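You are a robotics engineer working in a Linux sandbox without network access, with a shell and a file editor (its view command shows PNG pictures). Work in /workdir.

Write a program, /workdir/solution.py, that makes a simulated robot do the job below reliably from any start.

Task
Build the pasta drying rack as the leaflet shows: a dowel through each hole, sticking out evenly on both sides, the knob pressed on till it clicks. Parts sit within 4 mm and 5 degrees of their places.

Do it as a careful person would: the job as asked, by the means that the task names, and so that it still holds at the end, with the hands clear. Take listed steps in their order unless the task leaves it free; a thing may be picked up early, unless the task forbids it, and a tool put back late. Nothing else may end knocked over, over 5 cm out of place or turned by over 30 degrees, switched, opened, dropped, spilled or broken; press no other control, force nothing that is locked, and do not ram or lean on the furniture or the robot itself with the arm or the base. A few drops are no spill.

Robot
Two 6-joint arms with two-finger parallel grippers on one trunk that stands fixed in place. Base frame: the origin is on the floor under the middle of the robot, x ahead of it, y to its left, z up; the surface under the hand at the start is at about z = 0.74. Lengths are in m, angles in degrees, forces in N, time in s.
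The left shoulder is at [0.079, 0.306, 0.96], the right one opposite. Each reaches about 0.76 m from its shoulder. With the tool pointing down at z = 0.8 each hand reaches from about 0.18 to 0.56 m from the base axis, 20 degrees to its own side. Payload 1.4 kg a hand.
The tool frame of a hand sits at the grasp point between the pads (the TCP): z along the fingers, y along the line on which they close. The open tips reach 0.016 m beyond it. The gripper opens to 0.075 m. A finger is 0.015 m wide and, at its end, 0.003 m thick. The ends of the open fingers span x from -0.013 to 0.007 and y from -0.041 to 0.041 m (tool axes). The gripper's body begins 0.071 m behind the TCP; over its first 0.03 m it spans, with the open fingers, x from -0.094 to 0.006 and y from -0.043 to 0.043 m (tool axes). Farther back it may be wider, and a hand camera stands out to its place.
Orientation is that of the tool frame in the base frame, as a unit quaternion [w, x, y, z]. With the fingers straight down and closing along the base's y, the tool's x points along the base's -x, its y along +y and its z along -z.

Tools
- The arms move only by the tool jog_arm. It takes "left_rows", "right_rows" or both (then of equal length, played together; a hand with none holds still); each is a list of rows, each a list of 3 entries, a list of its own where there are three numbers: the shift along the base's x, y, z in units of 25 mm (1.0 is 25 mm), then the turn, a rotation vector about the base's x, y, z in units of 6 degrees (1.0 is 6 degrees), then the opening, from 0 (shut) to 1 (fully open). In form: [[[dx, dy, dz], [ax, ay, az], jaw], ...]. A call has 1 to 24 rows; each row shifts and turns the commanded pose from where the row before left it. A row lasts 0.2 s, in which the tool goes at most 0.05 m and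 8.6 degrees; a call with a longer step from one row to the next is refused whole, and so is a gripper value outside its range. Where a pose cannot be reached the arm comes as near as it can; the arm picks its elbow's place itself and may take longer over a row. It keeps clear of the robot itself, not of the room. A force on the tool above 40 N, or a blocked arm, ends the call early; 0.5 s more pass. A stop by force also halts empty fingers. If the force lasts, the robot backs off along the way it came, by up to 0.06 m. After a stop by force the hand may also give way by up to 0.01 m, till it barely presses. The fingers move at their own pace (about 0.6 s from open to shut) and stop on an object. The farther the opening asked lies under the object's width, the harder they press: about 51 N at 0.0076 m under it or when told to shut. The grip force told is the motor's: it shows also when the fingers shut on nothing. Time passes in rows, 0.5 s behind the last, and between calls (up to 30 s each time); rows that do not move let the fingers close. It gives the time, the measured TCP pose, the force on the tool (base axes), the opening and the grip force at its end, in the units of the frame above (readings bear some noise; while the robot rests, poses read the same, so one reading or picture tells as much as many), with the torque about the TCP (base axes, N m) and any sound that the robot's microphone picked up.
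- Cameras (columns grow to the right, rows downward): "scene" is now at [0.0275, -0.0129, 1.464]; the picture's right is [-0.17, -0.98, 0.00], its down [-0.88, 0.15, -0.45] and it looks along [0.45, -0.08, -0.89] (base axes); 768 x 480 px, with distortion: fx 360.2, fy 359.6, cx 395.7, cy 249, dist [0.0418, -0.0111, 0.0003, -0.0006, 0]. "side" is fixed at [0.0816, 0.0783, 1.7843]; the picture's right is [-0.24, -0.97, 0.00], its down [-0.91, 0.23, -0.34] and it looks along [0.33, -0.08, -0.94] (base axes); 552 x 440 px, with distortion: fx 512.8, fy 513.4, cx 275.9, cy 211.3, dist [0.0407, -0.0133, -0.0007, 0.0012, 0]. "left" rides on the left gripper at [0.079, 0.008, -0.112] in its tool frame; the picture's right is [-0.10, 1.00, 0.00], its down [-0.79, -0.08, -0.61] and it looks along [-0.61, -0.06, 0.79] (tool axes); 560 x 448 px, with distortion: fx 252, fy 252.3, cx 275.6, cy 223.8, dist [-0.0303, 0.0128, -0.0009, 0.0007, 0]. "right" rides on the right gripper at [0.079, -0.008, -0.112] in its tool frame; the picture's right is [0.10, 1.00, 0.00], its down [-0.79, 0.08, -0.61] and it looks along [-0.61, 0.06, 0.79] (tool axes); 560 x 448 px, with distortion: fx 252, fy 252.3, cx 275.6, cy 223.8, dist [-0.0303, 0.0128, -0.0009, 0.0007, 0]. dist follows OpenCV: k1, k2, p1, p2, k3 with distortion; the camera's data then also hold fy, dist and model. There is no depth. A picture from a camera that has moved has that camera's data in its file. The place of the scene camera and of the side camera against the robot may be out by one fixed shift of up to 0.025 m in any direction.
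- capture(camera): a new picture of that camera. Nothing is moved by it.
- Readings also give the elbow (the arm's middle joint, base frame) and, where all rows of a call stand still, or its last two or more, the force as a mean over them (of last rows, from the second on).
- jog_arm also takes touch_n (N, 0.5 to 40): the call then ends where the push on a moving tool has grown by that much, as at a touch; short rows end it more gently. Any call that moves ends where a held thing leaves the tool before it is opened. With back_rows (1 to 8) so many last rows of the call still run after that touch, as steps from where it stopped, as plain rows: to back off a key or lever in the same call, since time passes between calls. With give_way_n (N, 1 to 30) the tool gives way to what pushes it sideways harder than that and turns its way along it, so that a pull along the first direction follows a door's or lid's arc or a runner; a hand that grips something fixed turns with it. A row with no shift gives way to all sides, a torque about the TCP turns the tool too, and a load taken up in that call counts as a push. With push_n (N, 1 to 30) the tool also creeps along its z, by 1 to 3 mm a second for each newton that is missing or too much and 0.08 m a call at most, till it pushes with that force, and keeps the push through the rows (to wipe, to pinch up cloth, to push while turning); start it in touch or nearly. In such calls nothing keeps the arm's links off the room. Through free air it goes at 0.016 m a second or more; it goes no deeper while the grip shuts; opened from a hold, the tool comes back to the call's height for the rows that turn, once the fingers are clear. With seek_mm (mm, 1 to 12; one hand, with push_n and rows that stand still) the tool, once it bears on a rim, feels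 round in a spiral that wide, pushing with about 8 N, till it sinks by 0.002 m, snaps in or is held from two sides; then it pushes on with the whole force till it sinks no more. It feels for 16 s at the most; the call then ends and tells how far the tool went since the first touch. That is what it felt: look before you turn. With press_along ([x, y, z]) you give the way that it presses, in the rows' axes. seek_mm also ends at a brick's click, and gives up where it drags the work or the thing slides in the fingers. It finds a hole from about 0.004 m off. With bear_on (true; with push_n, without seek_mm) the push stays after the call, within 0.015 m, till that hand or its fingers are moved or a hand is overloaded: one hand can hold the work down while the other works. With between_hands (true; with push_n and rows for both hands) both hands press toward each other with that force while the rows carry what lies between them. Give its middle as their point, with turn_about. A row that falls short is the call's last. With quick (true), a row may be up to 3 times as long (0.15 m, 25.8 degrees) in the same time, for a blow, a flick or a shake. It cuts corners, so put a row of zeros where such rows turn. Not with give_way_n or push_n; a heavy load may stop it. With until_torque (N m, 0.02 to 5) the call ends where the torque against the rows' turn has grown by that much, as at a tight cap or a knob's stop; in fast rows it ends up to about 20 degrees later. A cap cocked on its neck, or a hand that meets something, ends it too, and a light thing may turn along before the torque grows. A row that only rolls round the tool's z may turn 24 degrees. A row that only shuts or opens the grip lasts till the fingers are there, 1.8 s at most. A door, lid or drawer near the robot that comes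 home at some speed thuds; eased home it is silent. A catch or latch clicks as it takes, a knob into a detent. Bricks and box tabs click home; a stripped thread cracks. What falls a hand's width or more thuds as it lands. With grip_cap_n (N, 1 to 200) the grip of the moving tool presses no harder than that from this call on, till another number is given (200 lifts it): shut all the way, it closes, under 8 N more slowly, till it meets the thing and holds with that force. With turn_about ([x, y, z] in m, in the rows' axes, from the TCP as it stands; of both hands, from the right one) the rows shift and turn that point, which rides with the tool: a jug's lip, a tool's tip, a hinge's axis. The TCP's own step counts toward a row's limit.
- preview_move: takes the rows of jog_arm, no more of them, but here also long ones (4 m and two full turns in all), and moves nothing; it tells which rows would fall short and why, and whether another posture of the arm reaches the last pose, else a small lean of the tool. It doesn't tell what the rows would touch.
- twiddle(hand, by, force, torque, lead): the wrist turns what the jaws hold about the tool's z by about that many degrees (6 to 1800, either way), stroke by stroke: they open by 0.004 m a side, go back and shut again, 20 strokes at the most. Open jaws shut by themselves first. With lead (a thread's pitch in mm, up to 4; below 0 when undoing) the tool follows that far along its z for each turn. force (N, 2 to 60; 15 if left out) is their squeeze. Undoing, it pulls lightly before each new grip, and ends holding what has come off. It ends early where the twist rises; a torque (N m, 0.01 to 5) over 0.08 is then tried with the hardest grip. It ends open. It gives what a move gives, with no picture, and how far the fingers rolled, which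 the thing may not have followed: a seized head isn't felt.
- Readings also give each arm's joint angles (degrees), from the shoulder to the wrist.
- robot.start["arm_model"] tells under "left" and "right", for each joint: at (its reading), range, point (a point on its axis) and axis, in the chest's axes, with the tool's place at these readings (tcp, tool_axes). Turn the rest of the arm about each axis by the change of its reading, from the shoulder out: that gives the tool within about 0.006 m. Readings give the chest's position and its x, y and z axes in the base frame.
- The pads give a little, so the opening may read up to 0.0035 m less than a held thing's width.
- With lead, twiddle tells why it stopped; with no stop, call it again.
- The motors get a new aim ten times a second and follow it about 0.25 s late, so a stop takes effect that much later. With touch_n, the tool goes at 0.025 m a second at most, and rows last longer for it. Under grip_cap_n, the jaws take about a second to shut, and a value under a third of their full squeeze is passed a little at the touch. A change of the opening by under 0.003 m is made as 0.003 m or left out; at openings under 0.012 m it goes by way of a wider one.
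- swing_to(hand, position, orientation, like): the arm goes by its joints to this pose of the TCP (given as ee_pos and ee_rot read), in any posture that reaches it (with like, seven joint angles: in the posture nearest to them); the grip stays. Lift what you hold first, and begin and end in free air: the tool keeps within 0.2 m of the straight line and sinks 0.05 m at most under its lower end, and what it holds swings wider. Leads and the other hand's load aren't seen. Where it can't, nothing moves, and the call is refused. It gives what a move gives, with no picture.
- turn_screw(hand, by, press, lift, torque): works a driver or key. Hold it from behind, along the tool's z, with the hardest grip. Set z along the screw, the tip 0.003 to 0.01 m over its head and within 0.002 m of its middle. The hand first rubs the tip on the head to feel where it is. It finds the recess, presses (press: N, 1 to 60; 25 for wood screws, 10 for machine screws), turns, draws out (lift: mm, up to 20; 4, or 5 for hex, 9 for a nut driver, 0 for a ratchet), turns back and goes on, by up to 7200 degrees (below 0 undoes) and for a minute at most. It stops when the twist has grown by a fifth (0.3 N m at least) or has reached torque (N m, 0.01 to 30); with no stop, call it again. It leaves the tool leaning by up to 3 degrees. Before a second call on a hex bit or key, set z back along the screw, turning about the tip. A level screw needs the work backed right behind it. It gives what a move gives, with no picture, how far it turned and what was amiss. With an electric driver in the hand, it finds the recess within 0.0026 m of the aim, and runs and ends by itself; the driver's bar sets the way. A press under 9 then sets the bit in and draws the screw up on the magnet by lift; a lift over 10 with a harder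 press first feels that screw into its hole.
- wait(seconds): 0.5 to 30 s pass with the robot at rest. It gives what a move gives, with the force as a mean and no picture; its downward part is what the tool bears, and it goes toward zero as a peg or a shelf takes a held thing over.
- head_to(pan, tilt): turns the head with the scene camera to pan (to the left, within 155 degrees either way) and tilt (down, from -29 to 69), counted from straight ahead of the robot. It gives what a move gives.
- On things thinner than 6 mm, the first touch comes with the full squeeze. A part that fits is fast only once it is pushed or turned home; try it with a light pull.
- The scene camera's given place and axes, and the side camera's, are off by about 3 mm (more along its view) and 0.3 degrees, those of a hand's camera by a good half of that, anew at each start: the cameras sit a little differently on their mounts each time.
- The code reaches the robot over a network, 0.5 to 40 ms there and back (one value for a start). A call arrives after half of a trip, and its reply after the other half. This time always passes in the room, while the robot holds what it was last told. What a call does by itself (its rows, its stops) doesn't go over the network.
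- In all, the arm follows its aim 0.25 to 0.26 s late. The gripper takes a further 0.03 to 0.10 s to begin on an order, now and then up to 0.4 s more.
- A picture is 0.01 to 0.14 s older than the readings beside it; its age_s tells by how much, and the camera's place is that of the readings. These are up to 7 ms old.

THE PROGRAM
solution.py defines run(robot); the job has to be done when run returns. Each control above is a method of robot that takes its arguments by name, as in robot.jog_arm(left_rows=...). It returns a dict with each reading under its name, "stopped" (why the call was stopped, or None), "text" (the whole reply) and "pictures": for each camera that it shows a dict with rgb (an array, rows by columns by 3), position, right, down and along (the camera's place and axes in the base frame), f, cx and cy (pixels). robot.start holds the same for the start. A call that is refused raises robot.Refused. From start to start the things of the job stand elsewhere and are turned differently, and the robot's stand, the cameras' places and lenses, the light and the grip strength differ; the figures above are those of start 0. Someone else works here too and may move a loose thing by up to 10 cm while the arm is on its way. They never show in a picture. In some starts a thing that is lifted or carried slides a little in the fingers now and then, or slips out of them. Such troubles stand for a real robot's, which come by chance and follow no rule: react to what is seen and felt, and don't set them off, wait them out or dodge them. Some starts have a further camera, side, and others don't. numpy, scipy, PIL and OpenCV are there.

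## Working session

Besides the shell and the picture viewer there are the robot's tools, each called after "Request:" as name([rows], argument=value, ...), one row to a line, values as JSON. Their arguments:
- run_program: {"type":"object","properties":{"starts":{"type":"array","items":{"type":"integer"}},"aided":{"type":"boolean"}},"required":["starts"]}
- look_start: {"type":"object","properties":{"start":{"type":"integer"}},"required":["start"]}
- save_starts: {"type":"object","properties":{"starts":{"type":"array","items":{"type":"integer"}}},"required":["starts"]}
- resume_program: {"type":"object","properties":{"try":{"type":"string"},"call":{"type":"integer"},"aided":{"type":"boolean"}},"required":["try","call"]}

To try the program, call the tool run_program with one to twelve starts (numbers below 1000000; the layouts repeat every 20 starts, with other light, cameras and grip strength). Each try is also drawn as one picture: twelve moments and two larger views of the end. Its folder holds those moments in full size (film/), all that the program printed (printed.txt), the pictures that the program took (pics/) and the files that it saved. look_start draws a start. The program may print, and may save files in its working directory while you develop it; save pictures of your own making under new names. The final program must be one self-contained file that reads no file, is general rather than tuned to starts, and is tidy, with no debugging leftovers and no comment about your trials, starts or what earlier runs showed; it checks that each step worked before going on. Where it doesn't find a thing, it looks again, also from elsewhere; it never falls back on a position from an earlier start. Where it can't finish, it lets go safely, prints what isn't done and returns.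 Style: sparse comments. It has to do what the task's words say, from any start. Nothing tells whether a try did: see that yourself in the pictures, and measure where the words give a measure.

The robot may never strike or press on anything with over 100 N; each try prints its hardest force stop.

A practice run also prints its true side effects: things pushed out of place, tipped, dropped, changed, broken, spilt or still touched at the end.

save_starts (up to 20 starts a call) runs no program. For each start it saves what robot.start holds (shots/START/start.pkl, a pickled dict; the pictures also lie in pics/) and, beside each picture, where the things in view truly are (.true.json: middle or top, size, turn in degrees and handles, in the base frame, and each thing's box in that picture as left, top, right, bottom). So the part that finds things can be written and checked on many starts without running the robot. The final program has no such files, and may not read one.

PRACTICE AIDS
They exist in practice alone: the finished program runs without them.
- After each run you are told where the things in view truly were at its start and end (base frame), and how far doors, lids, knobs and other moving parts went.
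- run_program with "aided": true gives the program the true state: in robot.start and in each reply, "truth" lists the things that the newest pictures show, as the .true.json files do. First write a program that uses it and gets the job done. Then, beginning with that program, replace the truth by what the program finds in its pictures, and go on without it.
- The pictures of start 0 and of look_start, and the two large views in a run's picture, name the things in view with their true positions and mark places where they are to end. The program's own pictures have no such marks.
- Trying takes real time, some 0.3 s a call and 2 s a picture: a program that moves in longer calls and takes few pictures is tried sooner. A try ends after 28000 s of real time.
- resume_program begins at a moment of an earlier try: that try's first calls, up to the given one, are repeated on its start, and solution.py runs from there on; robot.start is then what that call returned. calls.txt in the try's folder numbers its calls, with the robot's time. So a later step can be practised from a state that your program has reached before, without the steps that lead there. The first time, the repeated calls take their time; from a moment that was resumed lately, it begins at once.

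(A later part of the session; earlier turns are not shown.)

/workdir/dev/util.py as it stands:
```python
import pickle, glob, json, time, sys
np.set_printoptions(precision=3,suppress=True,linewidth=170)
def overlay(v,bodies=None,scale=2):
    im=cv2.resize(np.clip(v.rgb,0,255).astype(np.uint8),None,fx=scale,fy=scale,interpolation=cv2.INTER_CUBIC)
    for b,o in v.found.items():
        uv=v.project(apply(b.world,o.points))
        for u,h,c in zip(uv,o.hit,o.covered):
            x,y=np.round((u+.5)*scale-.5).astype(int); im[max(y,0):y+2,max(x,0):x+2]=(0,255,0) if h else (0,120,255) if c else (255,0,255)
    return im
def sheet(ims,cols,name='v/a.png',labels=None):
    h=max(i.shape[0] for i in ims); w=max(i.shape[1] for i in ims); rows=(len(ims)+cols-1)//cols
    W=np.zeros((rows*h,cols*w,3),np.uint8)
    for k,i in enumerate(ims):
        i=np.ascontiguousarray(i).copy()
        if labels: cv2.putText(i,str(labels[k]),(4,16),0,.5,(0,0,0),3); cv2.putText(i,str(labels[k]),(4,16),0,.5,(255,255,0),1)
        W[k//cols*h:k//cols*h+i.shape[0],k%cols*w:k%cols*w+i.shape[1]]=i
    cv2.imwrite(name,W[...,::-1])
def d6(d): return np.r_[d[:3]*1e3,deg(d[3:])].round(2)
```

```bash
cd /workdir; sed -n 260,600p src/f_job.py; cat dev/hook.py; cat dev/mk.sh dev/lg.sh dev/sh.py dev/ck.py
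```

```text
            return apply(goal(short), how.tip) - apply(body.world, how.tip)

        def mouth_as_seen():
            return apply(inv(arm.other.eye.world) @ goal(0), how.tip)

        def approach():
            """Bring the tip to the mouth; False if it touched the host on the way."""
            start = mouth_as_seen()
            for _ in range(7):
                arm.shift(miss(0.0025), 0.004)
                self.confirm(cameras, bodies)
                if norm(mouth_as_seen() - start) > 0.0025:
                    return False
                if norm(np.cross(miss(0.0025), way)) < 0.0008 and norm(miss(0.0025)) < 0.002:
                    break
            return True

        arm.other.park()
        arm.go(goal(STANDOFF) @ inv(body.T))
        for _ in range(3):
            way, mouth = goal(0)[:3, :3] @ how.way, apply(goal(0), how.tip)
            poses = goal(np.linspace(-how.depth, STANDOFF, 5)) @ inv(body.T)
            poses = np.concatenate([poses, poses[:1] @ shift(-0.04 * Z)])
            self.slacken(body, [2, 0.5, 2], [0.5, 1.5, 0.7])
            self.jostle()
            self.observe([self.picture()], bodies)
            for _ in self.watch(arm, mouth + np.array([way * a + Z * b for a, b in sights]), way, poses):
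                self.confirm(cameras, bodies)
                for _ in range(2):
                    if norm(gap(goal(0), body.world)[3:]) > rad(0.7) or norm(miss(0.01)) > 0.004:
                        arm.line(goal(0.01) @ inv(body.T))
                        self.confirm(cameras, bodies)
            if approach():
                t, side = np.arange(1, 21)[:, None], unit(np.cross(way, X + Z))
                stir = np.cos(1.25 * t) * side + np.sin(1.25 * t) * np.cross(way, side)
                arm.play(shift(0.00045 * t * way + 0.0005 * np.minimum(np.minimum(t, 20 - t), 3) * stir) @ arm.aim, 0)
                arm.shift(min(0.011, how.depth / 2) * way, 0.002)
                self.jostle()
                self.slacken(body, 0.2, 0.2)
                self.confirm(cameras, bodies)
                if -miss(0) @ way > min(0.008, how.depth / 2):
                    return
            arm.shift(-0.025 * way, 0.006)
        raise Trouble(f'the {how.name} would not go in')

    # The steps

    def get_ready(self):
        for arm in self.arms:
            arm.park()
        self.call('head_to', pan=-5, tilt=58)
        self.call('wait', seconds=0.5)

    def move(self, body, place):
        plan = self.fetch([body], None, place @ HANDLING[body.shape].turns)
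        self.put_down(plan.arm, plan.seat)

    def knob_place(self, spot):
        """A free place near the knob, if possible one from which it can be fetched when the rack stands on that spot."""
        (near, right), (far, left) = self.area
        places = shift([[x, y, TABLE + KNOB_RADIUS] for x in np.arange(max(near + 0.01, 0.19), far, 0.015)
                        for y in np.arange(right, left, 0.015)])
        room = np.minimum(self.footing(self.knob, places), Obstacles([Body(spot, None, FOOT)]).distance(carried(places, KNOB.beads)))
        places, best = places[room > 0.018], (0, None)
        for place in places[np.argsort(norm(places[:, :3, 3] - self.knob.place, axis=1))]:
            later = min(max(self.knob_comfort(spot, place), 1), 12)
            if later > best[0]:
                now = self.plan([self.knob], None, place @ HANDLING[KNOB].turns).comfort
                best = (min(later, now), place) if min(later, now) > best[0] else best
            if best[0] == 12:
                break
        return best[1]

    def draw_post_near(self):
        """From far out the post can't be taken at an angle that lets the wrist stand it upright."""
        self.empty_hands()
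        grasp = self.post.world @ HANDLING[POST].grasps.reshape(4, 4, -1, 4, 4)[:, 1, 2]
        grasp = grasp[grasp[:, 2, 2].argmin()]
        places = self.post.T @ shift(-np.outer([0.06, 0.045, 0.03], Z))
        places = places[self.footing(self.post, places) > 0]
        if len(places) and max(arm.chain.margin(arm.joints(grasp)) for arm in self.arms) < 0:
            self.move(self.post, places[0])

    def empty_hands(self):
        for arm in self.arms:
            if arm.load:
                self.put_down(arm, self.homes[arm.load])

    def place_foot(self):
        self.empty_hands()
        spot, self.first = self.choose_spot()
        if spot is self.foot.T:
            return
        if Obstacles([Body(spot, None, FOOT)]).distance(carried(self.knob.T, KNOB.beads)) < 0.012:
            place = self.knob_place(spot)
            if place is None:
                raise Trouble('there is no room for the knob')
            self.move(self.knob, place)
        self.move(self.foot, spot)
        if norm(self.foot.place - spot[:3, 3]) > 0.01 or abs(self.foot.T[:3, 0] @ spot[:3, 1]) > 0.1:
            raise Trouble('the foot came to stand off its spot')

    def clear_knob(self):
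        """Move the knob if the finished rack would bar the way to it."""
        now = self.knob_comfort(self.foot.T, self.knob.T) if self.knob.parent is None else 30
        if now < 3:
            self.empty_hands()
            place = self.knob_place(self.foot.T)
            if place is not None and self.knob_comfort(self.foot.T, place) > max(now + 3, 0):
                self.move(self.knob, place)

    def set_post(self):
        if self.post.parent is self.foot:
            return
        plan = self.fetch([self.post], self.foot, SEATED)
        arm, bodies = plan.arm, [self.post, self.foot]
        self.enter(plan, self.foot, [(-0.003, 0), (0, 0.07)])
        for _ in range(4):
            arm.shift(-0.008 * Z, 0.003)
            self.jostle()
            self.slacken(self.post, 0.5, 0.3)
            self.confirm([arm.other], bodies)
            if gap(self.post.world, self.foot.world @ plan.seat)[2] < 0.0015:
                break
        else:
            arm.shift(0.06 * Z, 0.008)
            raise Trouble('the post sticks in the foot')
        arm.shift(gap(arm.told, arm.aim)[2] * Z)
        self.release(arm, self.foot)
        self.post.T = plan.seat
        self.belief.forget(self.post, spread([0.5, 0.5, 0.3], 1))
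        self.confirm([arm.other], bodies)

    def offset(self, k):
        """The move that would leave the dowel in hole k sticking out evenly."""
        axis = self.post.world[:3, :3] @ hole_axis(k)
        return axis * ((apply(self.post.world, HOLES[k] * Z) - self.holes[k].place) @ axis)

    def steer(self, arm, k, way, short, dip):
        """The hand's move that brings the dowel this near the middle of the upright post, on a dipping line."""
        T, centre = arm.load.world, apply(self.foot.world, self.post.T[:3, 3] + HOLES[k] * Z)
        way = unit(way - rad(dip) * Z)
        R = rot(np.cross(T[:3, 0], way) * np.sign(T[:3, 0] @ way)) @ T[:3, :3]
        lean = (apply(self.post.world, HOLES[k] * Z) - centre) @ way if dip else 0
        return arm.error(pose(R, centre + way * (lean - short)) @ inv(arm.load.T))

    def slide(self, arm, k):
        """Move the held dowel to the middle, watching whether it runs through the post or takes the rack along."""
        dowel, dip, last = self.holes[k], DIP, 0 * X
        bodies = [dowel, self.post, self.foot]
        for _ in range(16):
            before = self.offset(k)
            way, step = unit(before * [1, 1, 0]), min(norm(before), 0.025)
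            if norm(before) < (0.001 if before @ last > 0 else 0.0017):
                return arm.shift(self.steer(arm, k, way, 0, 0), 0.002)
            if way @ last <= 0:
                arm.shift(self.steer(arm, k, way, norm(before), dip), 0.004, 0)
            arm.shift(self.steer(arm, k, way, norm(before) - step, dip)[:3], 0.005)
            self.jostle()
            self.belief.loosen(self.foot, spread([200 * step, 0, 0], 0, np.c_[way, np.cross(Z, way), Z]))
            self.slacken(dowel, 0.3, 0.15)
            astray = self.observe([self.picture(arm.other)], bodies)
            lag, last = step if astray else step - (before - self.offset(k)) @ way, way
            if lag > 0.011:
                arm.shift(-lag * way, 0.005)
                self.jostle()
                self.confirm([arm.other], bodies)
                dip, last = min(dip + 1, 4), 0 * X
        raise Trouble(f'dowel {k + 1} sticks in its hole')

    def regrip(self, k):
        """Take hold of the dowel in hole k near its longer end, with the other hand's camera watching."""
        dowel, how, d = self.holes[k], HANDLING[DOWEL], self.offset(k)
        if dowel.world[:3, 0] @ d < 0:
            dowel.T = dowel.T @ spin(Z, 180)
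        grasps = (spin(X, np.arange(0, 360, 15))[:, None] @ how.grasps).reshape(-1, 4, 4)
        T = shift(np.outer([0, 0.5, 1], d)) @ (dowel.world @ grasps)[:, None]
        T = np.concatenate([T, T[:, ::2] @ shift(-HOVER * Z)], 1)
        comfort = np.array([arm.comfort(T, arm.obstacles([dowel]), how.opening) for arm in self.arms])
        a, g = np.unravel_index((comfort + 3 * T[:, 0, 2, 2] ** 2).argmax(), comfort.shape)
        if comfort[a, g] < 0:
            raise Trouble(f'dowel {k + 1} cannot be reached')
        self.grasp(self.arms[a], dowel, lambda: dowel.world @ grasps[g], -T[g, 0, :3, 2])
        return self.arms[a], T[g]

    def measure(self, cameras, dowels):
        """Look where these threaded dowels lie in their holes."""
        for dowel in dowels:
            self.belief.loosen(dowel, spread([1.5, 0.3, 0.3], [0, 0.8, 0.8], dowel.T[:3, :3]))
        self.confirm(cameras, [*dowels, self.post, self.foot])

    def measure_row(self, row):
        """Look squarely at the dowels of one direction, from two places."""
        axis, middle = self.post.world[:3, :3] @ hole_axis(row), apply(self.post.world, HOLES[row::2].mean() * Z)
        points = middle + np.array([a * axis + b * Z for a, b in ((0, 0), (-0.145, 0.07), (0.145, 0.07), (-0.145, -0.07), (0.145, -0.07))])
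        for arm in self.arms:
            arm.other.park()
            Q, eyes = arm.viewpoints(points, 0.25, 0.36)
            sides = unit(eyes - middle)
            arm.visit(Q, -2 * abs(sides @ axis) - abs(sides[:, 2] - 0.4) - 2 * norm(eyes - middle, axis=1))
            self.jostle()
            self.measure([arm], [d for d in self.holes[row::2] if d])

    def centre(self, k, arm, poses=None):
        """Slide the held dowel to the middle of hole k and let go; with poses, first bring up a camera clear of them."""
        dowel, way = self.holes[k], unit(self.offset(k))
        try:
            if poses is not None:
                mouth = apply(self.post.world, HOLES[k] * Z) - POST_HALF * way
                next(self.watch(arm, mouth + [way * a + Z * b for a, b in DOWEL_SIGHTS[::2]], way, poses))
                self.confirm([arm.other], [dowel, self.post, self.foot])
            self.slide(arm, k)
        finally:
            inside = norm((dowel.place - self.post.place) @ way) < DOWEL_HALF - 0.005
            if inside and arm.load:
                self.release(arm, self.post)
            elif inside:
                self.missing.remove(dowel)
                self.holes[k], dowel.parent, dowel.T = dowel, self.post, inv(self.post.world) @ dowel.world
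                self.belief.forget(dowel, spread([12, 1, 1], 1, dowel.T[:3, :3]))
            elif arm.load:
                self.holes[k] = None
                arm.shift(-0.04 * way, 0.006)
        self.measure([arm.other, None], [dowel])

    def thread(self, k):
        if self.holes[k] is None:
            self.clear_knob()
            plan = self.fetch(self.spare_dowels(), self.post, threaded(k), self.first.other if k % 2 else self.first)
            self.enter(plan, self.post, DOWEL_SIGHTS)
            self.holes[k] = plan.body
            self.centre(k, plan.arm)
        for _ in range(3):
            if norm(self.offset(k)) > EVEN:
                self.measure_row(k % 2)
            if norm(self.offset(k)) <= EVEN:
                return
            self.centre(k, *self.regrip(k))
        raise Trouble(f'dowel {k + 1} is not in the middle')

    def even_out(self):
        """Measure all dowels and set right those that have shifted."""
        for _ in range(3):
            self.measure_row(0)
            self.measure_row(1)
            uneven = [k for k, dowel in enumerate(self.holes) if dowel is None or norm(self.offset(k)) > EVEN]
            if not uneven:
                return
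            for k in uneven:
                self.thread(k)
        raise Trouble('the dowels keep shifting')

    def press_knob(self):
        if self.clicked:
            return
        plan = self.fetch([self.knob], self.post, CAPPED)
        arm, self.sounds = plan.arm, []
        self.enter(plan, self.post, [(0.007, 0), (0.05, 0)])
        steady = arm.told
        try:
            for _ in range(14):
                if any(word in ''.join(self.sounds) for word in ('snap', 'click')):
                    self.clicked = True
                    break
                arm.bear(-3 * Z, steady)
        finally:
            arm.shift(gap(arm.told, arm.aim), 0.008)
            if arm.load and not self.clicked:
                arm.shift(0.03 * Z, 0.006)
        if not self.clicked:
            raise Trouble('the knob did not click')
        self.release(arm, self.post)

    def attempt(self, step, *arguments):
        for tries_left in range(4, -1, -1):
            try:
                return step(*arguments)
            except Trouble:
                if not tries_left:
                    raise
            with suppress(Trouble):
                self.recover()

    def recover(self):
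        self.call('wait', seconds=1.5)
        with suppress(Slipped):
            self.feel()
        for arm in self.arms:
            try:
                arm.park()
            except Trouble:
                arm.back_off()
        self.survey()

    def build(self):
        self.attempt(self.get_ready)
        self.attempt(self.survey)
        self.attempt(self.calibrate)
        self.attempt(self.furnish)
        self.attempt(self.draw_post_near)
        self.attempt(self.place_foot)
        self.attempt(self.set_post)
        for k in range(len(HOLES)):
            self.attempt(self.thread, k)
        self.attempt(self.even_out)
        self.attempt(self.press_knob)
        self.attempt(self.even_out)
        self.attempt(self.get_ready)


def run(robot):
    job = Job(robot)
    try:
        job.build()
    except Trouble as trouble:
        print('Not done:', trouble)


# ---- dev hook
import pickle, glob, time, traceback
np.set_printoptions(precision=2, suppress=True, linewidth=170)
class G: track = False; known = []; aided = True; trace = False; n = 0; step = 0; t = 0; truth = []; calls = 0; skip = 0; stop = 999; save = True; verbose = True
def d6(d): return np.r_[d[:3] * 1e3, deg(d[3:])].round(1)
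def overlay(v, scale=1.5):
    im = cv2.resize(np.clip(v.rgb, 0, 255).astype(np.uint8), None, fx=scale, fy=scale, interpolation=cv2.INTER_CUBIC)
    for b, o in v.found.items():
        uv = v.project(apply(b.world, o.points))
        for u, h, c in zip(uv, o.hit, o.covered):
            x, y = np.round((u + .5) * scale - .5).astype(int); im[max(y, 0):y + 2, max(x, 0):x + 2] = (0, 255, 0) if h else (0, 120, 255) if c else (255, 0, 255)
    return im
def nm(rig, b): return HANDLING[b.shape].name[0] + (str(rig.dowels.index(b)) if b in rig.dowels else '')
def log(*a): print('%6.1f' % G.t, *a, flush=True)
STD = ('stops so far', 'time', 'left_', 'right_', 'chest', 'head pan', 'left joints allow', 'right joints allow')
def wrap_method(cls, name):
    def deco(f):
        old = getattr(cls, name)
        setattr(cls, name, lambda self, *a, **k: f(old, self, *a, **k))
    return deco
@wrap_method(Rig, 'call')
def _(old, self, name, **kw):
    r = old(self, name, **kw); G.t = r['time']; G.calls += 1; G.last = r
    odd = [l for l in r['text'].split('\n') if l and not l.startswith(STD)]
    if odd or r['stopped']: log('   !!', [l[:150] for l in odd] or r['stopped'])
    for side in ('left', 'right'):
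        if norm(r[side + '_wrist_force']) > 27 and side + '_rows' in kw: log('   force', side, r[side + '_wrist_force'], [f.name for f in traceback.extract_stack() if f.name not in ('_', 'play', 'shift', 'line')][-3:])
    if G.track and name == 'jog_arm':
        G.calls += 1; c = self.robot.capture(camera='scene'); track(self, c.get('truth', []), ' '.join(f.name for f in traceback.extract_stack() if f.name not in ('_', '<lambda>', 'logged', '<module>'))[-60:])
    return r
@wrap_method(Rig, 'picture')
def _(old, self, arm=None):
    cap = self.robot.capture
    class R:
        def capture(s, **k):
            r = cap(**k); G.truth = r.get('truth', []); return r
    robot, self.robot = self.robot, R()
    try: v = old(self, arm)
    finally: self.robot = robot
    track(self, G.truth, f'pic {G.n}')
    if G.trace: log('     ', G.n, true_state(G.truth))
    G.calls += 1; v.n = G.n; G.n += 1; v.name = arm.side if arm else 'scene'; v.truth = G.truth
    return v
def track(rig, truth, where):
    for o in truth:
        c = np.array(o['centre']) * 1e3
        if c[2] > 775 and o['name'] != 'leaflet' or not any(w in o['name'] for w in ('rack foot', 'rack post', 'dowel', 'knob', 'leaflet')) or c[1] > 550: continue
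        same = [k for k in G.known if k[0] == o['name']]
        k = min(same, key=lambda k: norm(k[1] - c)) if same else None
        many = o['name'] in ('long dowel', 'short peppermint stick') or o['name'] == 'dowel rest' and (k is None or norm(k[1] - c) > 250)
        if k is None or many and norm(k[1] - c) > 3:
            G.known.append([o['name'], c, o['yaw']])
            if G.t > G.t0 + 15 and k is not None: log('   TRUTH new', o['name'], c, o['yaw'], '@', where)
        elif norm(k[1] - c) > 3 or abs((k[2] - o['yaw'] + 90) % 180 - 90) > 2.5 and 'knob' not in o['name']:
            log('   TRUTH moved', o['name'], k[1], k[2], '->', c, o['yaw'], '@', where); k[1:] = c, o['yaw']
def dump(v):
    if G.save: cv2.imwrite(f'o{v.n:03d}_{v.name}.jpg', overlay(v)[..., ::-1])
@wrap_method(Rig, 'observe')
def _(old, self, views, bodies):
    before = {b: b.world for b in bodies}; held = {b: b.T for b in bodies if b.parent in [a.hand for a in self.arms]}
    r = old(self, views, bodies)
    for v in views: dump(v)
    errors(self, views, [b for b in bodies if b not in r])
    for b, T in held.items():
        d = gap(inv(T), inv(b.T)); d = gap(b.T @ inv(T), np.eye(4))
        if norm(d[:3]) > .0035 or norm(d[3:]) > rad(2.2): log('   inhand', *[v.n for v in views], nm(self, b), d6(d))
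    if G.verbose or r:
        log('  see', ' '.join(f'{v.n}{v.name[0]}' for v in views), ' '.join('%s %.0f/%.0f' % (nm(self, b), *support(views, b)) for b in bodies if support(views, b)[1] > 0),
            '| moved', d6(gap(bodies[0].world, before[bodies[0]])) if bodies else '', 'ASTRAY ' + ' '.join(nm(self, b) for b in r) if r else '')
    return r
@wrap_method(Rig, 'find')
def _(old, self, view):
    old(self, view); self.belief.save()
    with self.belief.supposing(): self.belief.fit([view], self.things, self.things) if self.things else 0; dump(view)
    log('  find', view.n, 'missing', [nm(self, b) for b in self.missing])
@wrap_method(Job, 'pick')
def _(old, self, plan):
    g = np.argmin(abs(HANDLING[plan.body.shape].grasps - plan.grasp).sum((1, 2)))
    log(' pick', nm(self, plan.body), plan.arm.side, 'grasp', g, 'comfort %.0f' % plan.comfort, plan.body.place * 1e3)
    old(self, plan); log(' held width %.4f' % plan.arm.width)
@wrap_method(Job, 'put_down')
def _(old, self, arm, place):
    b = arm.load; log(' put', nm(self, b), place[:3, 3] * 1e3); old(self, arm, place); log(' put off', d6(gap(b.world, place)))
@wrap_method(Job, 'enter')
def _(old, self, plan, host, sights):
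    log(' enter', nm(self, plan.body), plan.arm.side, 'comfort %.0f' % plan.comfort, 'way', (host.world @ plan.seat)[:3, :3] @ HANDLING[plan.body.shape].way)
    r = old(self, plan, host, sights); log(' entered', d6(gap(plan.body.world, host.world @ plan.seat))); return r
@wrap_method(Job, 'steer')
def _(old, self, arm, k, w, short, dip):
    x = self.holes[k].world[:3, 0]
    if short < norm(self.offset(k)) - 1e-6: G.slide.append('%.0f(%.1f/%.1f)' % (1e3 * norm(self.offset(k)), -deg(x[2] * np.sign(x @ w)), deg(self.post.world[:3, 2] @ w)))
    elif dip > DIP: G.slide.append('JAM')
    return old(self, arm, k, w, short, dip)
@wrap_method(Job, 'slide')
def _(old, self, arm, k):
    G.slide = []; f = self.foot.world
    try: old(self, arm, k)
    finally: log(' slide', *G.slide, 'foot', d6(gap(self.foot.world, f))[[0, 1, 5]])
@wrap_method(Job, 'regrip')
def _(old, self, k):
    log(' REGRIP', self.offset(k) * 1e3); return old(self, k)
_overshoot = overshoot
def overshoot(views, body, others):
    d = _overshoot(views, body, others)
    if d: log('   slid', *[v.n for v in views], HANDLING[body.shape].name, '%.0f' % (d * 1e3))
    return d
def errors(rig, views, bodies):
    truth = {(o['name'], *o['centre']): o for v in views for o in v.truth}.values(); out = []
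    def err(b):
        c = apply(b.world, {FOOT: .015 * Z, POST: .141 * Z}.get(b.shape, 0 * Z))
        t = [np.array(o['centre']) for o in truth if o['name'] == {FOOT: 'rack foot', POST: 'rack post', KNOB: 'red knob', DOWEL: 'long dowel'}[b.shape]]
        return min((c - p for p in t), key=norm) if t else None
    for b in bodies:
        if b not in rig.things or b.parent is None and len(bodies) > 3 or err(b) is None: continue
        e = err(b); ref = rig.foot if b is rig.post else rig.post
        if ref in bodies and ref is not b and b is not rig.foot and err(ref) is not None: e = e - err(ref); lim = .0032
        else: lim = .006
        if norm(e) > lim: out.append('%s %s' % (nm(rig, b), (e @ b.world[:3, :3] * 1e3).round(0)))
    if out: log('   ERR', *[v.n for v in views], *out)
def true_state(truth):
    post = [o for o in truth if o['name'] == 'rack post']
    if not post: return ''
    c = np.array(post[0]['centre']); out = []
    for o in sorted((o for o in truth if o['name'] == 'long dowel' and o['centre'][2] > .8), key=lambda o: o['centre'][2]):
        d = np.array(o['centre']) - c; a = rad(o['yaw']); w = np.array([np.cos(a), np.sin(a), 0]); w *= np.sign(w[0])
        out.append('%d:%.1f' % (round((o['centre'][2] - .832) / .024), 1e3 * d @ w))
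    return 'TRUE post %s ' % (c * 1e3) + ' '.join(out)
class Pk(pickle.Pickler):
    def persistent_id(self, o):
        for n in ('FOOT', 'POST', 'DOWEL', 'KNOB'):
            if o is globals()[n]: return n
        if isinstance(o, type) and globals().get(o.__name__) is o: return o.__name__
        if o is self.robot: return 'robot'
class Up(pickle.Unpickler):
    def persistent_load(self, n): return self.robot if n == 'robot' else globals()[n]
class Stop(Exception): pass
@wrap_method(Job, 'attempt')
def _(old, self, step, *a):
    G.step += 1
    if G.step <= G.skip: return
    def logged(*a):
        try: return step(*a)
        except Trouble as e: log('TROUBLE', str(e)[:70], '@', [f'{f.name}:{f.lineno}' for f in traceback.extract_tb(e.__traceback__) if f.name not in ('_', '<lambda>', 'logged')]); raise
    log('STEP', G.step, step.__name__, *a)
    r = old(self, logged, *a)
    if G.aided and G.step > 7: G.calls += 1; log('  ', true_state(self.robot.capture(camera='scene').get('truth', [])), '| est', *['%.1f' % (-1e3 * norm(self.offset(k)) * np.sign(self.offset(k)[0])) for k in range(8) if self.holes[k]])
    with open(f'ck{G.step}.pkl', 'wb') as f: p = Pk(f); p.robot = self.robot; p.dump((self, G.n, G.calls, G.t))
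    log('checkpoint', G.step, 'call', G.calls, 'cpu %.0f' % time.process_time())
    if G.step >= G.stop: raise Stop
    return r
def run(robot):
    if G.skip:
        u = Up(open(glob.glob(f'/workdir/runs/{G.run}*/ck{G.skip}.pkl')[0], 'rb')); u.robot = robot; job, G.n, G.calls, G.t = u.load()
    else: job = Job(robot)
    G.t0 = G.t
    try: job.build()
    except Trouble as trouble: print('Not done:', trouble)
    except Stop: pass
# keep the tool's reply short: the log goes to a file
_logf = open('log.txt', 'w')
def log(*a): print('%6.1f' % G.t, *a, file=_logf, flush=True)
#!/bin/bash
# mk.sh            -> final;  mk.sh 'G.stop=5; ...' -> with dev hook
cd /workdir; cat src/[a-f]_*.py > solution.py
if [ $# -gt 0 ]; then cat dev/hook.py >> solution.py; for l in "$@"; do if [ -f "dev/$l.py" ]; then cat dev/$l.py >> solution.py; else echo "$l" >> solution.py; fi; done; fi
python -m py_compile solution.py
#!/bin/bash
# lg.sh RUN START [pattern-to-drop]
grep -v "None \['stops so far" /workdir/runs/$1_start$2/log.txt | grep -v "checkpoint\|held width" | cut -c1-${3:-200}
import sys,glob,cv2,numpy as np
exec(open('/workdir/dev/util.py').read())
d=glob.glob(f'/workdir/runs/{sys.argv[1]}*')[0]; sc=float(sys.argv[2]); cols=int(sys.argv[3])
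fs=[f for n in sys.argv[4:] for f in sorted(glob.glob(f'{d}/o{int(n):02d}_*')+glob.glob(f'{d}/o{int(n):03d}_*'))]
fs=list(dict.fromkeys(fs))
sheet([cv2.resize(cv2.imread(f)[...,::-1],None,fx=sc,fy=sc,interpolation=cv2.INTER_AREA) for f in fs],cols,'/workdir/v/a.png',[f.split('/')[-1] for f in fs])
import glob, pickle, sys
exec(''.join(open(f).read() for f in sorted(glob.glob('/workdir/src/[a-f]_*.py'))))
np.set_printoptions(precision=2, suppress=True, linewidth=170)
class Up(pickle.Unpickler):
    def persistent_load(self, n): return None if n == 'robot' else globals()[n]
def load(run, n): return Up(open(f'/workdir/runs/{run}/ck{n}.pkl', 'rb')).load()[0]
```

```bash
cd /workdir; ls runs | tail -12; dev/lg.sh 033 6 160 | grep -v "STEP\|entered\| enter \|ERR\| put \|pick" | head -120
```

```text
028_start0
029_start0
030_start1
030_start2
030_start3
030_start4
031_start4
032_start4
033_start1
033_start4
033_start5
033_start6
   9.7   find 0 missing []
  28.9    TRUTH new dowel rest [ 321. -344.  748.] -96.0 @ pic 1
 103.4   see 14r 15s  | moved [ 0.  0.  0. -0.  0.  0.] ASTRAY k
 110.7    TRUTH moved red knob [ 259. -117.  756.] 31.0 -> [ 462. -256.  756.] 16.0 @ pic 16
 134.2    TRUTH moved rack foot [ 382. -107.  755.] -85.0 -> [ 343. -123.  755.] -135.0 @ pic 23
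 143.9    slid 24 post 3
 155.6    slid 28 post 11
 208.8    inhand 43 d2 [-0.4 -0.1  4.1 -0.1  1.7 -0.5]
 243.2    slid 53 dowel -28
 243.2    inhand 53 d2 [-28.1   0.    5.4  -0.    0.1  -0.1]
 245.8    TRUTH moved rack foot [ 343. -123.  755.] -135.0 -> [ 352. -110.  755.] -136.0 @ pic 54
 245.8    slid 54 dowel 6
 245.8    inhand 54 d2 [ 9.1 -0.2 -1.5  0.  -0.  -0. ]
 245.8   see 54r d2 62/86 f 30/66 | moved [-6.2 -6.9  0.   0.  -0.1  0. ] ASTRAY p
 245.8   see 54r d2 60/83 f 30/66 | moved [ 0.1 -0.   0.1 -0.   0.   0. ] ASTRAY p
 245.8  slide 137(2.2/0.0) 112(1.5/0.1) 88(1.7/0.2) 63(1.7/0.3) 37(1.8/0.4) foot [-1.8  2.2 -0.1]
 249.2 TROUBLE the post is not where it was @ ['thread:1692', 'centre:1672', 'slide:1627', 'confirm:1350']
 261.7   find 55 missing []
 267.6    slid 56 dowel 27
 277.1  REGRIP [-9.8  -9.68  0.16]
 297.6    slid 60 dowel 4
 297.6    inhand 60 d2 [ 3.8  0.5  0.3 -0.  -0.   0.3]
 302.0    slid 62 dowel 4
 303.6    slid 63 dowel 3
 305.7  slide 10(1.4/-0.6) 4(2.4/1.0) 3(2.4/1.0) 0(-2.4/-1.1) foot [ 0.1 -0.2 -0. ]
 308.6    TRUE post [ 352. -110.  889.] 0:1.4 | est 1.2
 357.6    slid 79 dowel -18
 357.6    inhand 79 d0 [-14.8  -0.1   2.7   0.    0.    0.1]
 363.8    slid 81 dowel 11
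 363.8    inhand 81 d0 [13.8 -0.  -2.4  0.  -0.1 -0. ]
 390.8    slid 91 dowel -12
 390.8    inhand 91 d0 [-11.3  -0.1   2.2  -0.   -0.1  -0. ]
 395.4    TRUTH moved rack foot [ 352. -110.  755.] -136.0 -> [ 355. -112.  755.] -135.0 @ pic 93
 401.3    TRUTH moved rack foot [ 355. -112.  755.] -135.0 -> [ 347. -104.  755.] -135.0 @ pic 96
 401.3    slid 96 dowel -3
 401.3    inhand 96 d0 [10.   0.1 -2.1  0.   0.2  0.2]
 403.8  slide 137(1.5/0.2) 118(1.7/1.5) 90(1.6/0.7) 65(1.7/0.3) 40(1.7/0.1) 14(1.7/0.1) JAM 12(2.1/-1.5) JAM 14(3.0/0.4) 11(4.2/2.0) 0(4.0/1.8) foot [-4.9  5.9 
 406.7    TRUE post [ 347. -104.  889.] 0:1.4 1:-1.4 | est 1.1 -1.0
 470.6    slid 120 dowel -5
 474.5  slide 138(1.8/-0.1) 112(1.6/-0.1) 90(1.5/1.4) 63(1.7/0.1) 41(1.6/1.7) 17(1.7/1.8) 0(-1.9/-1.8) foot [ 1.3 -0.1  0.2]
 497.2  REGRIP [ 1.94  1.99 -0.01]
 523.6  slide 3(1.2/0.2) 2(1.5/0.9) 2(1.6/1.5) 5(1.4/-0.3) 1(1.8/-0.1) 1(1.7/0.5) foot [-0.1  0.2 -0. ]
 535.1    slid 136 dowel -9
 545.9    TRUE post [ 347. -104.  889.] 0:0.7 1:-1.4 2:-2.8 | est 1.4 -1.0 -2.0
 568.4    slid 143 dowel -6
 591.8    slid 152 dowel -12
 591.8    inhand 152 d1 [-9.3 -0.1  1.4  0.  -0.1 -0. ]
 600.2  slide 137(1.5/-0.3) 111(1.7/-0.2) 85(1.6/-0.3) 69(1.6/-0.3) 46(1.8/-0.3) 20(1.6/-0.3) 0(1.9/-0.1) foot [-0.1 -0.1 -0.2]
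 603.0    slid 156 157 dowel 14
 622.2  REGRIP [ 6.92 -6.63 -0.02]
 644.0  slide 11(1.8/0.4) 1(1.9/0.8) foot [-0.3  0.1  0. ]
 646.8    TRUE post [ 347. -104.  889.] 0:1.4 1:-1.4 2:-2.1 3:1.4 | est 1.4 -0.8 -2.0 -0.6
 697.8  slide 136(1.5/-0.2) 118(1.8/1.5) 89(2.4/0.0) 63(2.5/-0.1) 37(2.5/-0.2) 18(2.6/1.5) 0(2.5/1.6) foot [0.6 0.3 0. ]
 700.8    slid 183 184 dowel 6
 700.8    TRUE post [ 347. -104.  889.] 0:1.4 1:-1.4 2:-2.1 3:1.4 4:-1.4 | est 1.4 -0.8 -2.0 -0.6 1.0
 718.7    TRUTH new long dowel [ 313. -406.  757.] -7.0 @ pic 187
 769.4  slide 137(1.8/-0.2) 112(1.7/-0.1) 87(1.6/-0.2) 61(1.5/-0.2) 37(1.8/-0.0) 13(1.9/0.0) 4(1.7/1.5) 3(1.1/-0.0) 4(1.7/0.2) 0(1.5/0.4) foot [ 0.1 -0.1 -0. ]
 772.2    TRUE post [ 347. -104.  889.] 0:1.4 1:-1.4 2:-2.1 3:4.2 4:-1.4 5:0.0 | est 1.4 -0.8 -2.0 -0.6 0.9 0.3
 813.5    slid 220 dowel 28
 813.5    inhand 220 d5 [21.5  0.1 -3.9  0.  -0.1  0.2]
 823.8  slide 136(1.6/-0.1) 117(1.7/1.4) 69(2.3/0.8) 44(2.3/0.8) 20(2.8/1.2) 2(2.6/1.6) 0(-2.6/-1.6) foot [0.4 0.2 0. ]
 826.6    slid 225 226 dowel -9
 848.2  REGRIP [-13.45 -13.79   0.09]
 859.3    slid 229 dowel -24
 869.7    slid 231 dowel 20
 869.7    inhand 231 d5 [21.8 -0.7  0.   0.2  0.   0.2]
 880.1  slide 21(1.4/-0.2) 7(1.4/1.5) 4(0.9/0.0) 2(1.4/0.2) 0(1.8/0.2) foot [ 0.3  0.3 -0.1]
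 882.9    TRUE post [ 347. -104.  889.] 0:0.7 1:-1.4 2:-2.1 3:4.2 4:-1.4 5:0.0 6:-2.8 | est 1.8 -0.8 -1.5 -0.7 -0.0 0.2 -1.9
 912.2    slid 243 dowel 21
 912.2    inhand 243 d4 [16.2  0.1 -3.4 -0.1 -3.5 -0.7]
 916.2    slid 245 dowel -10
 916.2    inhand 245 d4 [-18.7   0.    5.5  -0.3   0.1   0.3]
 929.2    TRUTH moved rack foot [ 347. -104.  755.] -135.0 -> [ 353. -110.  755.] -135.0 @ pic 250
 929.2    slid 250 dowel -9
 929.2    inhand 250 d4 [-8.4  0.2  2.9 -0.   0.2 -0.2]
 929.2   see 250s d4 67/89 p 33/70 | moved [ 6.3 -6.1 -0.1 -0.   0.1  0.3] ASTRAY f
 933.8    slid 251 dowel -20
 933.8    inhand 251 d4 [-12.2  -0.1   4.2  -0.1  -1.5  -0.3]
 933.8   see 251l d4 51/74 f 18/23 | moved [10.1 -8.3 -2.9 -1.  -1.1 -0.5] ASTRAY p
 933.8    slid 251 dowel 21
 933.8    inhand 251 d4 [22.9 -0.2 -6.  -0.   0.   0. ]
 935.8    TRUTH moved rack foot [ 353. -110.  755.] -135.0 -> [ 362. -117.  758.] -135.0 @ pic 252
 935.8    slid 252 dowel -21
 935.8    inhand 252 d4 [-25.4   0.2   7.2  -0.   -0.    0.1]
 935.8   see 252l d4 58/83 | moved [ 19.5 -18.   -0.9   0.   -0.1  -0.2] ASTRAY p
 935.8   see 252l d4 58/78 p 62/106 | moved [-0.1  0.2 -0.1  0.  -0.  -0. ] ASTRAY f
 935.8 TROUBLE the foot is not where it was @ ['thread:1690', 'enter:1492', 'confirm:1350']
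 945.0   find 253 missing ['f']
 951.5   find 254 missing ['f']
 964.4   find 255 missing ['f']
 978.4   find 256 missing ['f']
 987.3    slid 257 dowel 32
 987.3    inhand 257 d4 [27.5  0.1 -6.9 -0.2  3.7 -0.7]
 994.7    slid 258 dowel 13
 994.7    inhand 258 d4 [-6.3  1.1 -1.3 -0.7 -3.8 -1.8]
 996.1    slid 259 dowel 2
 999.4   see 260l  | moved [0. 0. 0. 0. 0. 0.] ASTRAY d4
 999.4    slid 260 dowel 27
 999.4    inhand 260 d4 [32.3 -2.   9.4  0.5  2.7  1.3]
1001.2    slid 261 dowel 31
1001.2    inhand 261 d4 [28.5 -1.8 -7.3 -0.7 -0.1  0.9]
1002.9    slid 262 dowel 32
1002.9    inhand 262 d4 [28.6 -0.4 -8.3 -0.1  0.   0. ]
1005.2    slid 263 dowel 24
1005.2    inhand 263 d4 [19.1 -0.5 -5.7 -0.1 -0.1  0.2]
1007.2    slid 264 dowel 20
1007.2    inhand 264 d4 [16.7 -0.3 -4.9 -0.1  0.   0.1]
1009.3    slid 265 dowel 21
1009.3    inhand 265 d4 [18.4 -0.3 -5.4 -0.   0.   0.1]
1010.2    !! ["right hand out of reach, approached as far as the arm can: row 1 (row 1: the arm can't take that pose from this posture; short by 0.005 m and 0.0
1010.2 TROUBLE the right arm was stopped: out of reach @ ['thread:1690', 'enter:1493', 'approach:1470', 'shift:877', 'play:872']
1019.4    TRUTH moved rack foot [ 362. -117.  758.] -135.0 -> [ 394. -120.  755.] -115.0 @ pic 266
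1019.4   find 266 missing ['f']
1026.3   find 267 missing ['f']
1035.8   find 268 missing ['f']
1048.0   see 269l  | moved [0. 0. 0. 0. 0. 0.] ASTRAY k
1048.0   find 269 missing ['f']
1061.5    slid 270 271 dowel -60
1061.5    inhand 270 271 d4 [-56.4  -1.7  10.6   2.1   1.8   2.3]
1069.4    TRUTH new long dowel [ 396. -417.  757.] -5.0 @ pic 272
```

```bash
cd /workdir; python dev/sh.py 033_start6 0.75 3 53 79 91 152 220 243; ls runs/033_start6 | head -20; ls runs/033_start6/pics | head
```

```text
calls.txt
ck1.pkl
ck10.pkl
ck11.pkl
ck12.pkl
ck13.pkl
ck14.pkl
ck2.pkl
ck3.pkl
ck4.pkl
ck5.pkl
ck6.pkl
ck7.pkl
ck8.pkl
ck9.pkl
film
film.png
log.txt
o000_scene.jpg
o001_left.jpg
000_left.json
000_left.png
000_right.json
000_right.png
000_scene.json
000_scene.png
000_side.json
000_side.png
006_scene.json
006_scene.png
```

View /workdir/v/a.png

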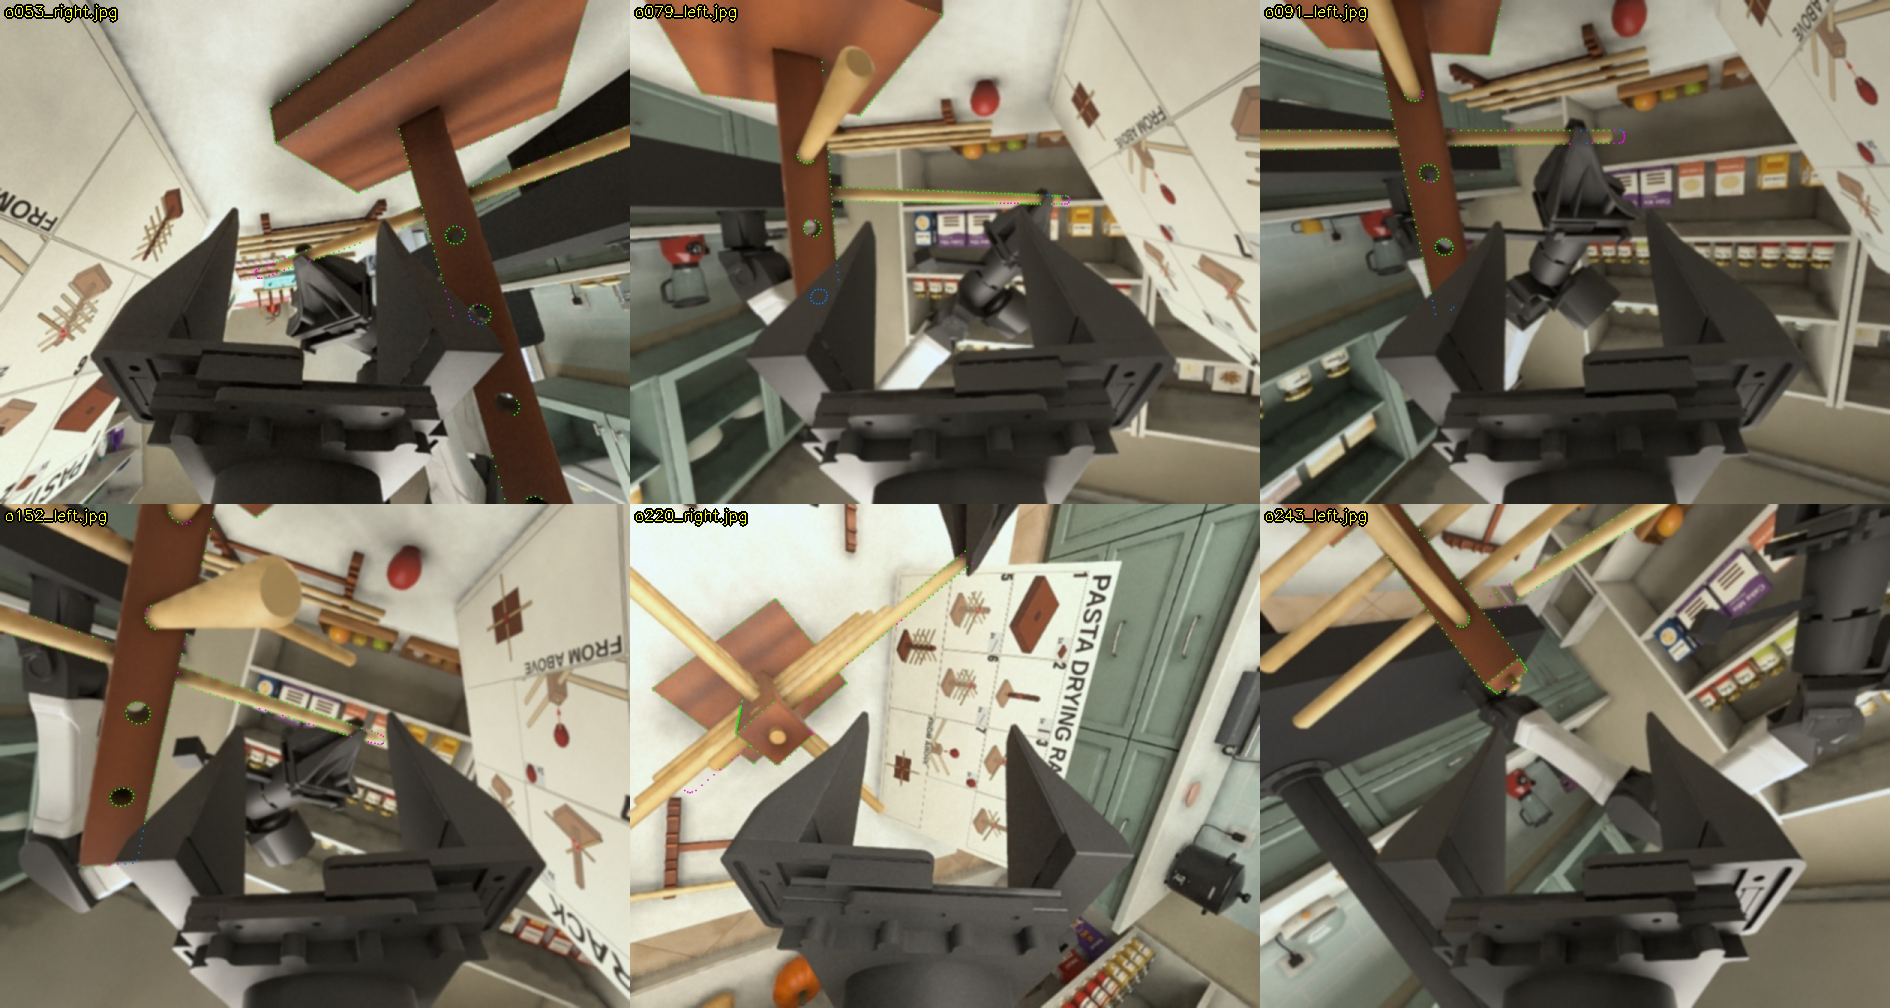

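```bash
cd /workdir; dev/lg.sh 033 5 170 | grep -v "entered\|ERR\| slide " | head -60; echo ------; dev/lg.sh 033 1 170 | grep -v "STEP\|entered\| enter \|ERR\| slide \| put \|pick\|slid\|inhand" | head -50
```

```text
   0.0 STEP 1 get_ready
   9.8 STEP 2 survey
   9.8   find 0 missing []
   9.8 STEP 3 calibrate
  28.4    TRUTH new dowel rest [274. 148. 748.] -85.0 @ pic 1
  42.9    slid 3 dowel 12
  50.8   see 4l f 112/114 p 112/112 k 56/56 d0 56/72 d1 81/98 d2 54/62 d3 48/59 d4 105/126 | moved [-2.6 -2.1 -0.1 -0.   0.   0.1] ASTRAY d7
  79.3    slid 7 dowel -14
  83.8 STEP 4 furnish
  88.6 STEP 5 draw_post_near
  88.6 STEP 6 place_foot
  88.6  pick k right grasp 1 comfort 13 [ 264.37 -137.76  755.82]
 106.1  put k [ 295.  -251.5  756. ]
 115.5    TRUTH moved red knob [ 269. -143.  756.] 103.0 -> [ 301. -259.  756.] 27.0 @ pic 16
 115.5  put off [ 0.4 -1.7 -0.1  0.  -0.   0. ]
 115.5  pick f right grasp 2 comfort 20 [ 363.4  -104.51  740.21]
 127.7  put f [ 290.  -115.5  740. ]
 137.5    TRUTH moved rack foot [ 368. -112.  755.] -90.0 -> [ 296. -122.  755.] -136.0 @ pic 23
 137.5  put off [-0.1  0.6  0.3  0.   0.   0.1]
 137.5 STEP 7 set_post
 137.5  pick p left grasp 21 comfort 13 [149.5   35.2  754.15]
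 156.5    inhand 26 27 p [-2.4 -1.1 -2.8 -0.4  0.6  0. ]
 156.5  enter p left comfort 10 way [-0.  0. -1.]
 161.5    slid 28 post 47
 161.5    inhand 28 p [-40.6  -0.4 -19.2  -0.4   1.7   0.6]
 165.8    slid 29 post -26
 165.8    inhand 29 p [34.3  0.7 15.6  1.5 -0.   0.8]
 171.8    !! ["right hand out of reach, approached as far as the arm can: row 13 (row 13: the arm would meet the robot's body; short by 0.015 m and 7.0 degrees)"]
 172.5    !! ["right hand out of reach, approached as far as the arm can: row 1 (row 1: the arm would meet the robot's body; short by 0.011 m and 7.0 degrees)"]
 173.2    !! ["right hand out of reach, approached as far as the arm can: row 1 (row 1: the arm would meet the robot's body; short by 0.013 m and 6.0 degrees)"]
 173.9    !! ["right hand out of reach, approached as far as the arm can: row 1 (row 1: the arm would meet the robot's body; short by 0.015 m and 6.0 degrees)"]
 174.7    !! ["right hand out of reach, approached as far as the arm can: row 1 (row 1: the arm would meet the robot's body; short by 0.016 m and 8.0 degrees)"]
 175.4    !! ["right hand out of reach, approached as far as the arm can: row 1 (row 1: the arm would meet the robot's body; short by 0.013 m and 6.0 degrees)"]
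 175.4 TROUBLE the right camera has no place to look from @ ['set_post:1577', 'enter:1487', 'watch:1448', 'visit:1006']
 180.3   find 32 missing []
 180.3  enter p left comfort 4 way [-0.  0. -1.]
 182.1    slid 33 post 54
 182.1    inhand 33 p [-48.8  -1.  -21.   -0.    0.7  -0.5]
 184.9    !! ["right hand out of reach, approached as far as the arm can: row 8 (row 8: the arm would meet the robot's body; short by 0.02 m and 4.0 degrees)"]
 185.7    !! ["right hand out of reach, approached as far as the arm can: row 1 (row 1: the arm would meet the robot's body; short by 0.02 m and 7.0 degrees)"]
 186.4    !! ["right hand out of reach, approached as far as the arm can: row 1 (row 1: the arm would meet the robot's body; short by 0.02 m and 6.0 degrees)"]
 187.1    !! ["right hand out of reach, approached as far as the arm can: row 1 (row 1: the arm would meet the robot's body; short by 0.002 m and 8.0 degrees)"]
 187.8    !! ["right hand out of reach, approached as far as the arm can: row 1 (row 1: the arm would meet the robot's body; short by 0.013 m and 7.0 degrees)"]
 188.5    !! ["right hand out of reach, approached as far as the arm can: row 1 (row 1: the arm would meet the robot's body; short by 0.025 m and 6.0 degrees)"]
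 188.5 TROUBLE the right camera has no place to look from @ ['set_post:1577', 'enter:1487', 'watch:1446', 'visit:1006']
 193.3   find 34 missing []
 193.3  put p [142.14  34.92 754.2 ]
 193.3 TROUBLE there is no free way for the left arm @ ['set_post:1575', 'fetch:1420', 'put_down:1400', 'go:950']
 195.8   find 35 missing []
 195.8  put p [142.14  34.92 754.2 ]
 195.8 TROUBLE there is no free way for the left arm @ ['set_post:1575', 'fetch:1420', 'put_down:1400', 'go:950']
 198.3   find 36 missing []
 198.3  put p [142.14  34.92 754.2 ]
 198.3 TROUBLE there is no free way for the left arm @ ['set_post:1575', 'fetch:1420', 'put_down:1400', 'go:950']
------
  10.2   find 0 missing []
  28.8    TRUTH new dowel rest [ 352. -304.  748.] -91.0 @ pic 1
  46.1   see 3l f 83/86 p 155/162 d0 37/38 d2 20/20 d3 24/24 | moved [ 1.6  0.   0.  -0.   0.  -0. ] ASTRAY d7
 113.9    TRUTH moved red knob [ 249. -128.  756.] -98.0 -> [225. -68. 756.] 35.0 @ pic 16
 134.3    TRUTH moved rack foot [405. -90. 755.] -105.0 -> [364. -89. 755.] -134.0 @ pic 23
 244.8    TRUE post [364. -89. 889.] 0:-1.4 | est -1.1
 306.7    TRUE post [364. -89. 889.] 0:-1.4 1:0.0 | est -1.3 -0.2
 373.7    TRUE post [364. -89. 889.] 0:-1.4 1:0.0 2:0.0 | est -1.2 -0.2 -0.4
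 435.6    TRUTH moved rack foot [364. -89. 755.] -134.0 -> [ 376. -100.  755.] -133.0 @ pic 119
 435.6   see 119l d4 86/106 f 4/11 | moved [-20.   20.2   0.5   0.3   0.3   0.1] ASTRAY p
 440.7    TRUTH moved rack foot [ 376. -100.  755.] -133.0 -> [ 382. -107.  755.] -134.0 @ pic 121
 443.4    TRUTH moved rack foot [ 382. -107.  755.] -134.0 -> [ 384. -110.  755.] -134.0 @ pic 122
 471.4   find 131 missing []
 471.4    TRUE post [ 384. -110.  889.] 0:-1.4 1:-3.5 2:0.0 3:-6.4 | est -1.2 -0.2 -0.5 1.0
 533.6    TRUE post [ 384. -110.  889.] 0:-1.4 1:-3.5 2:0.0 3:-6.4 4:2.1 | est -1.2 -0.2 -0.5 1.0 1.7
 579.0    TRUTH moved rack foot [ 384. -110.  755.] -134.0 -> [ 392. -118.  755.] -134.0 @ pic 166
 579.0   see 166s d5 72/80 p 105/126 | moved [ 1.9  2.  -1.  -0.  -0.1 -0.2] ASTRAY f
 587.7   see 168l d5 64/76 f 13/24 | moved [-1.1  1.4 -0.7  0.2  0.2 -0. ] ASTRAY p
 600.4   see 173l d5 81/85 | moved [ 0.1  0.1 -0.5 -0.  -0.   0. ] ASTRAY p
 670.8  REGRIP [ 2.5  -2.51 -0.  ]
 688.8 TROUBLE the left hand missed the dowel @ ['thread:1698', 'regrip:1643', 'grasp:1377']
 696.0   find 199 missing []
 712.9  REGRIP [ 1.77 -1.78 -0.01]
 731.6 TROUBLE the left hand missed the dowel @ ['thread:1698', 'regrip:1643', 'grasp:1377']
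 738.8   find 204 missing []
 757.1    TRUE post [ 392. -118.  889.] 0:-1.4 1:-4.2 2:-0.7 3:-6.4 4:1.4 5:-2.1 | est -1.2 -3.5 -0.5 -5.8 1.6 -1.8
 816.5    TRUE post [ 392. -118.  889.] 0:-1.4 1:-4.2 2:-0.7 3:-6.4 4:1.4 5:-1.4 6:-2.8 | est -1.2 -3.6 -0.5 -5.9 1.6 -1.9 -1.2
 851.5   see 236l p 36/38 f 4/4 | moved [ 0.1 -0.1 -0.1  0.   0.   0. ] ASTRAY d6
 851.5   see 236l p 36/38 f 4/4 | moved [ 0. -0. -0.  0.  0.  0.] ASTRAY d6
 851.5 TROUBLE the dowel is not where it was @ ['thread:1690', 'enter:1488', 'confirm:1350']
 860.9   find 237 missing []
 860.9 TROUBLE there is no free way for the right arm @ ['thread:1689', 'fetch:1420', 'put_down:1400', 'go:950']
 863.4   find 238 missing []
 863.4 TROUBLE there is no free way for the right arm @ ['thread:1689', 'fetch:1420', 'put_down:1400', 'go:950']
 865.9   find 239 missing []
 865.9 TROUBLE there is no free way for the right arm @ ['thread:1689', 'fetch:1420', 'put_down:1400', 'go:950']
 868.4   find 240 missing []
 868.4 TROUBLE there is no free way for the right arm @ ['thread:1689', 'fetch:1420', 'put_down:1400', 'go:950']
```

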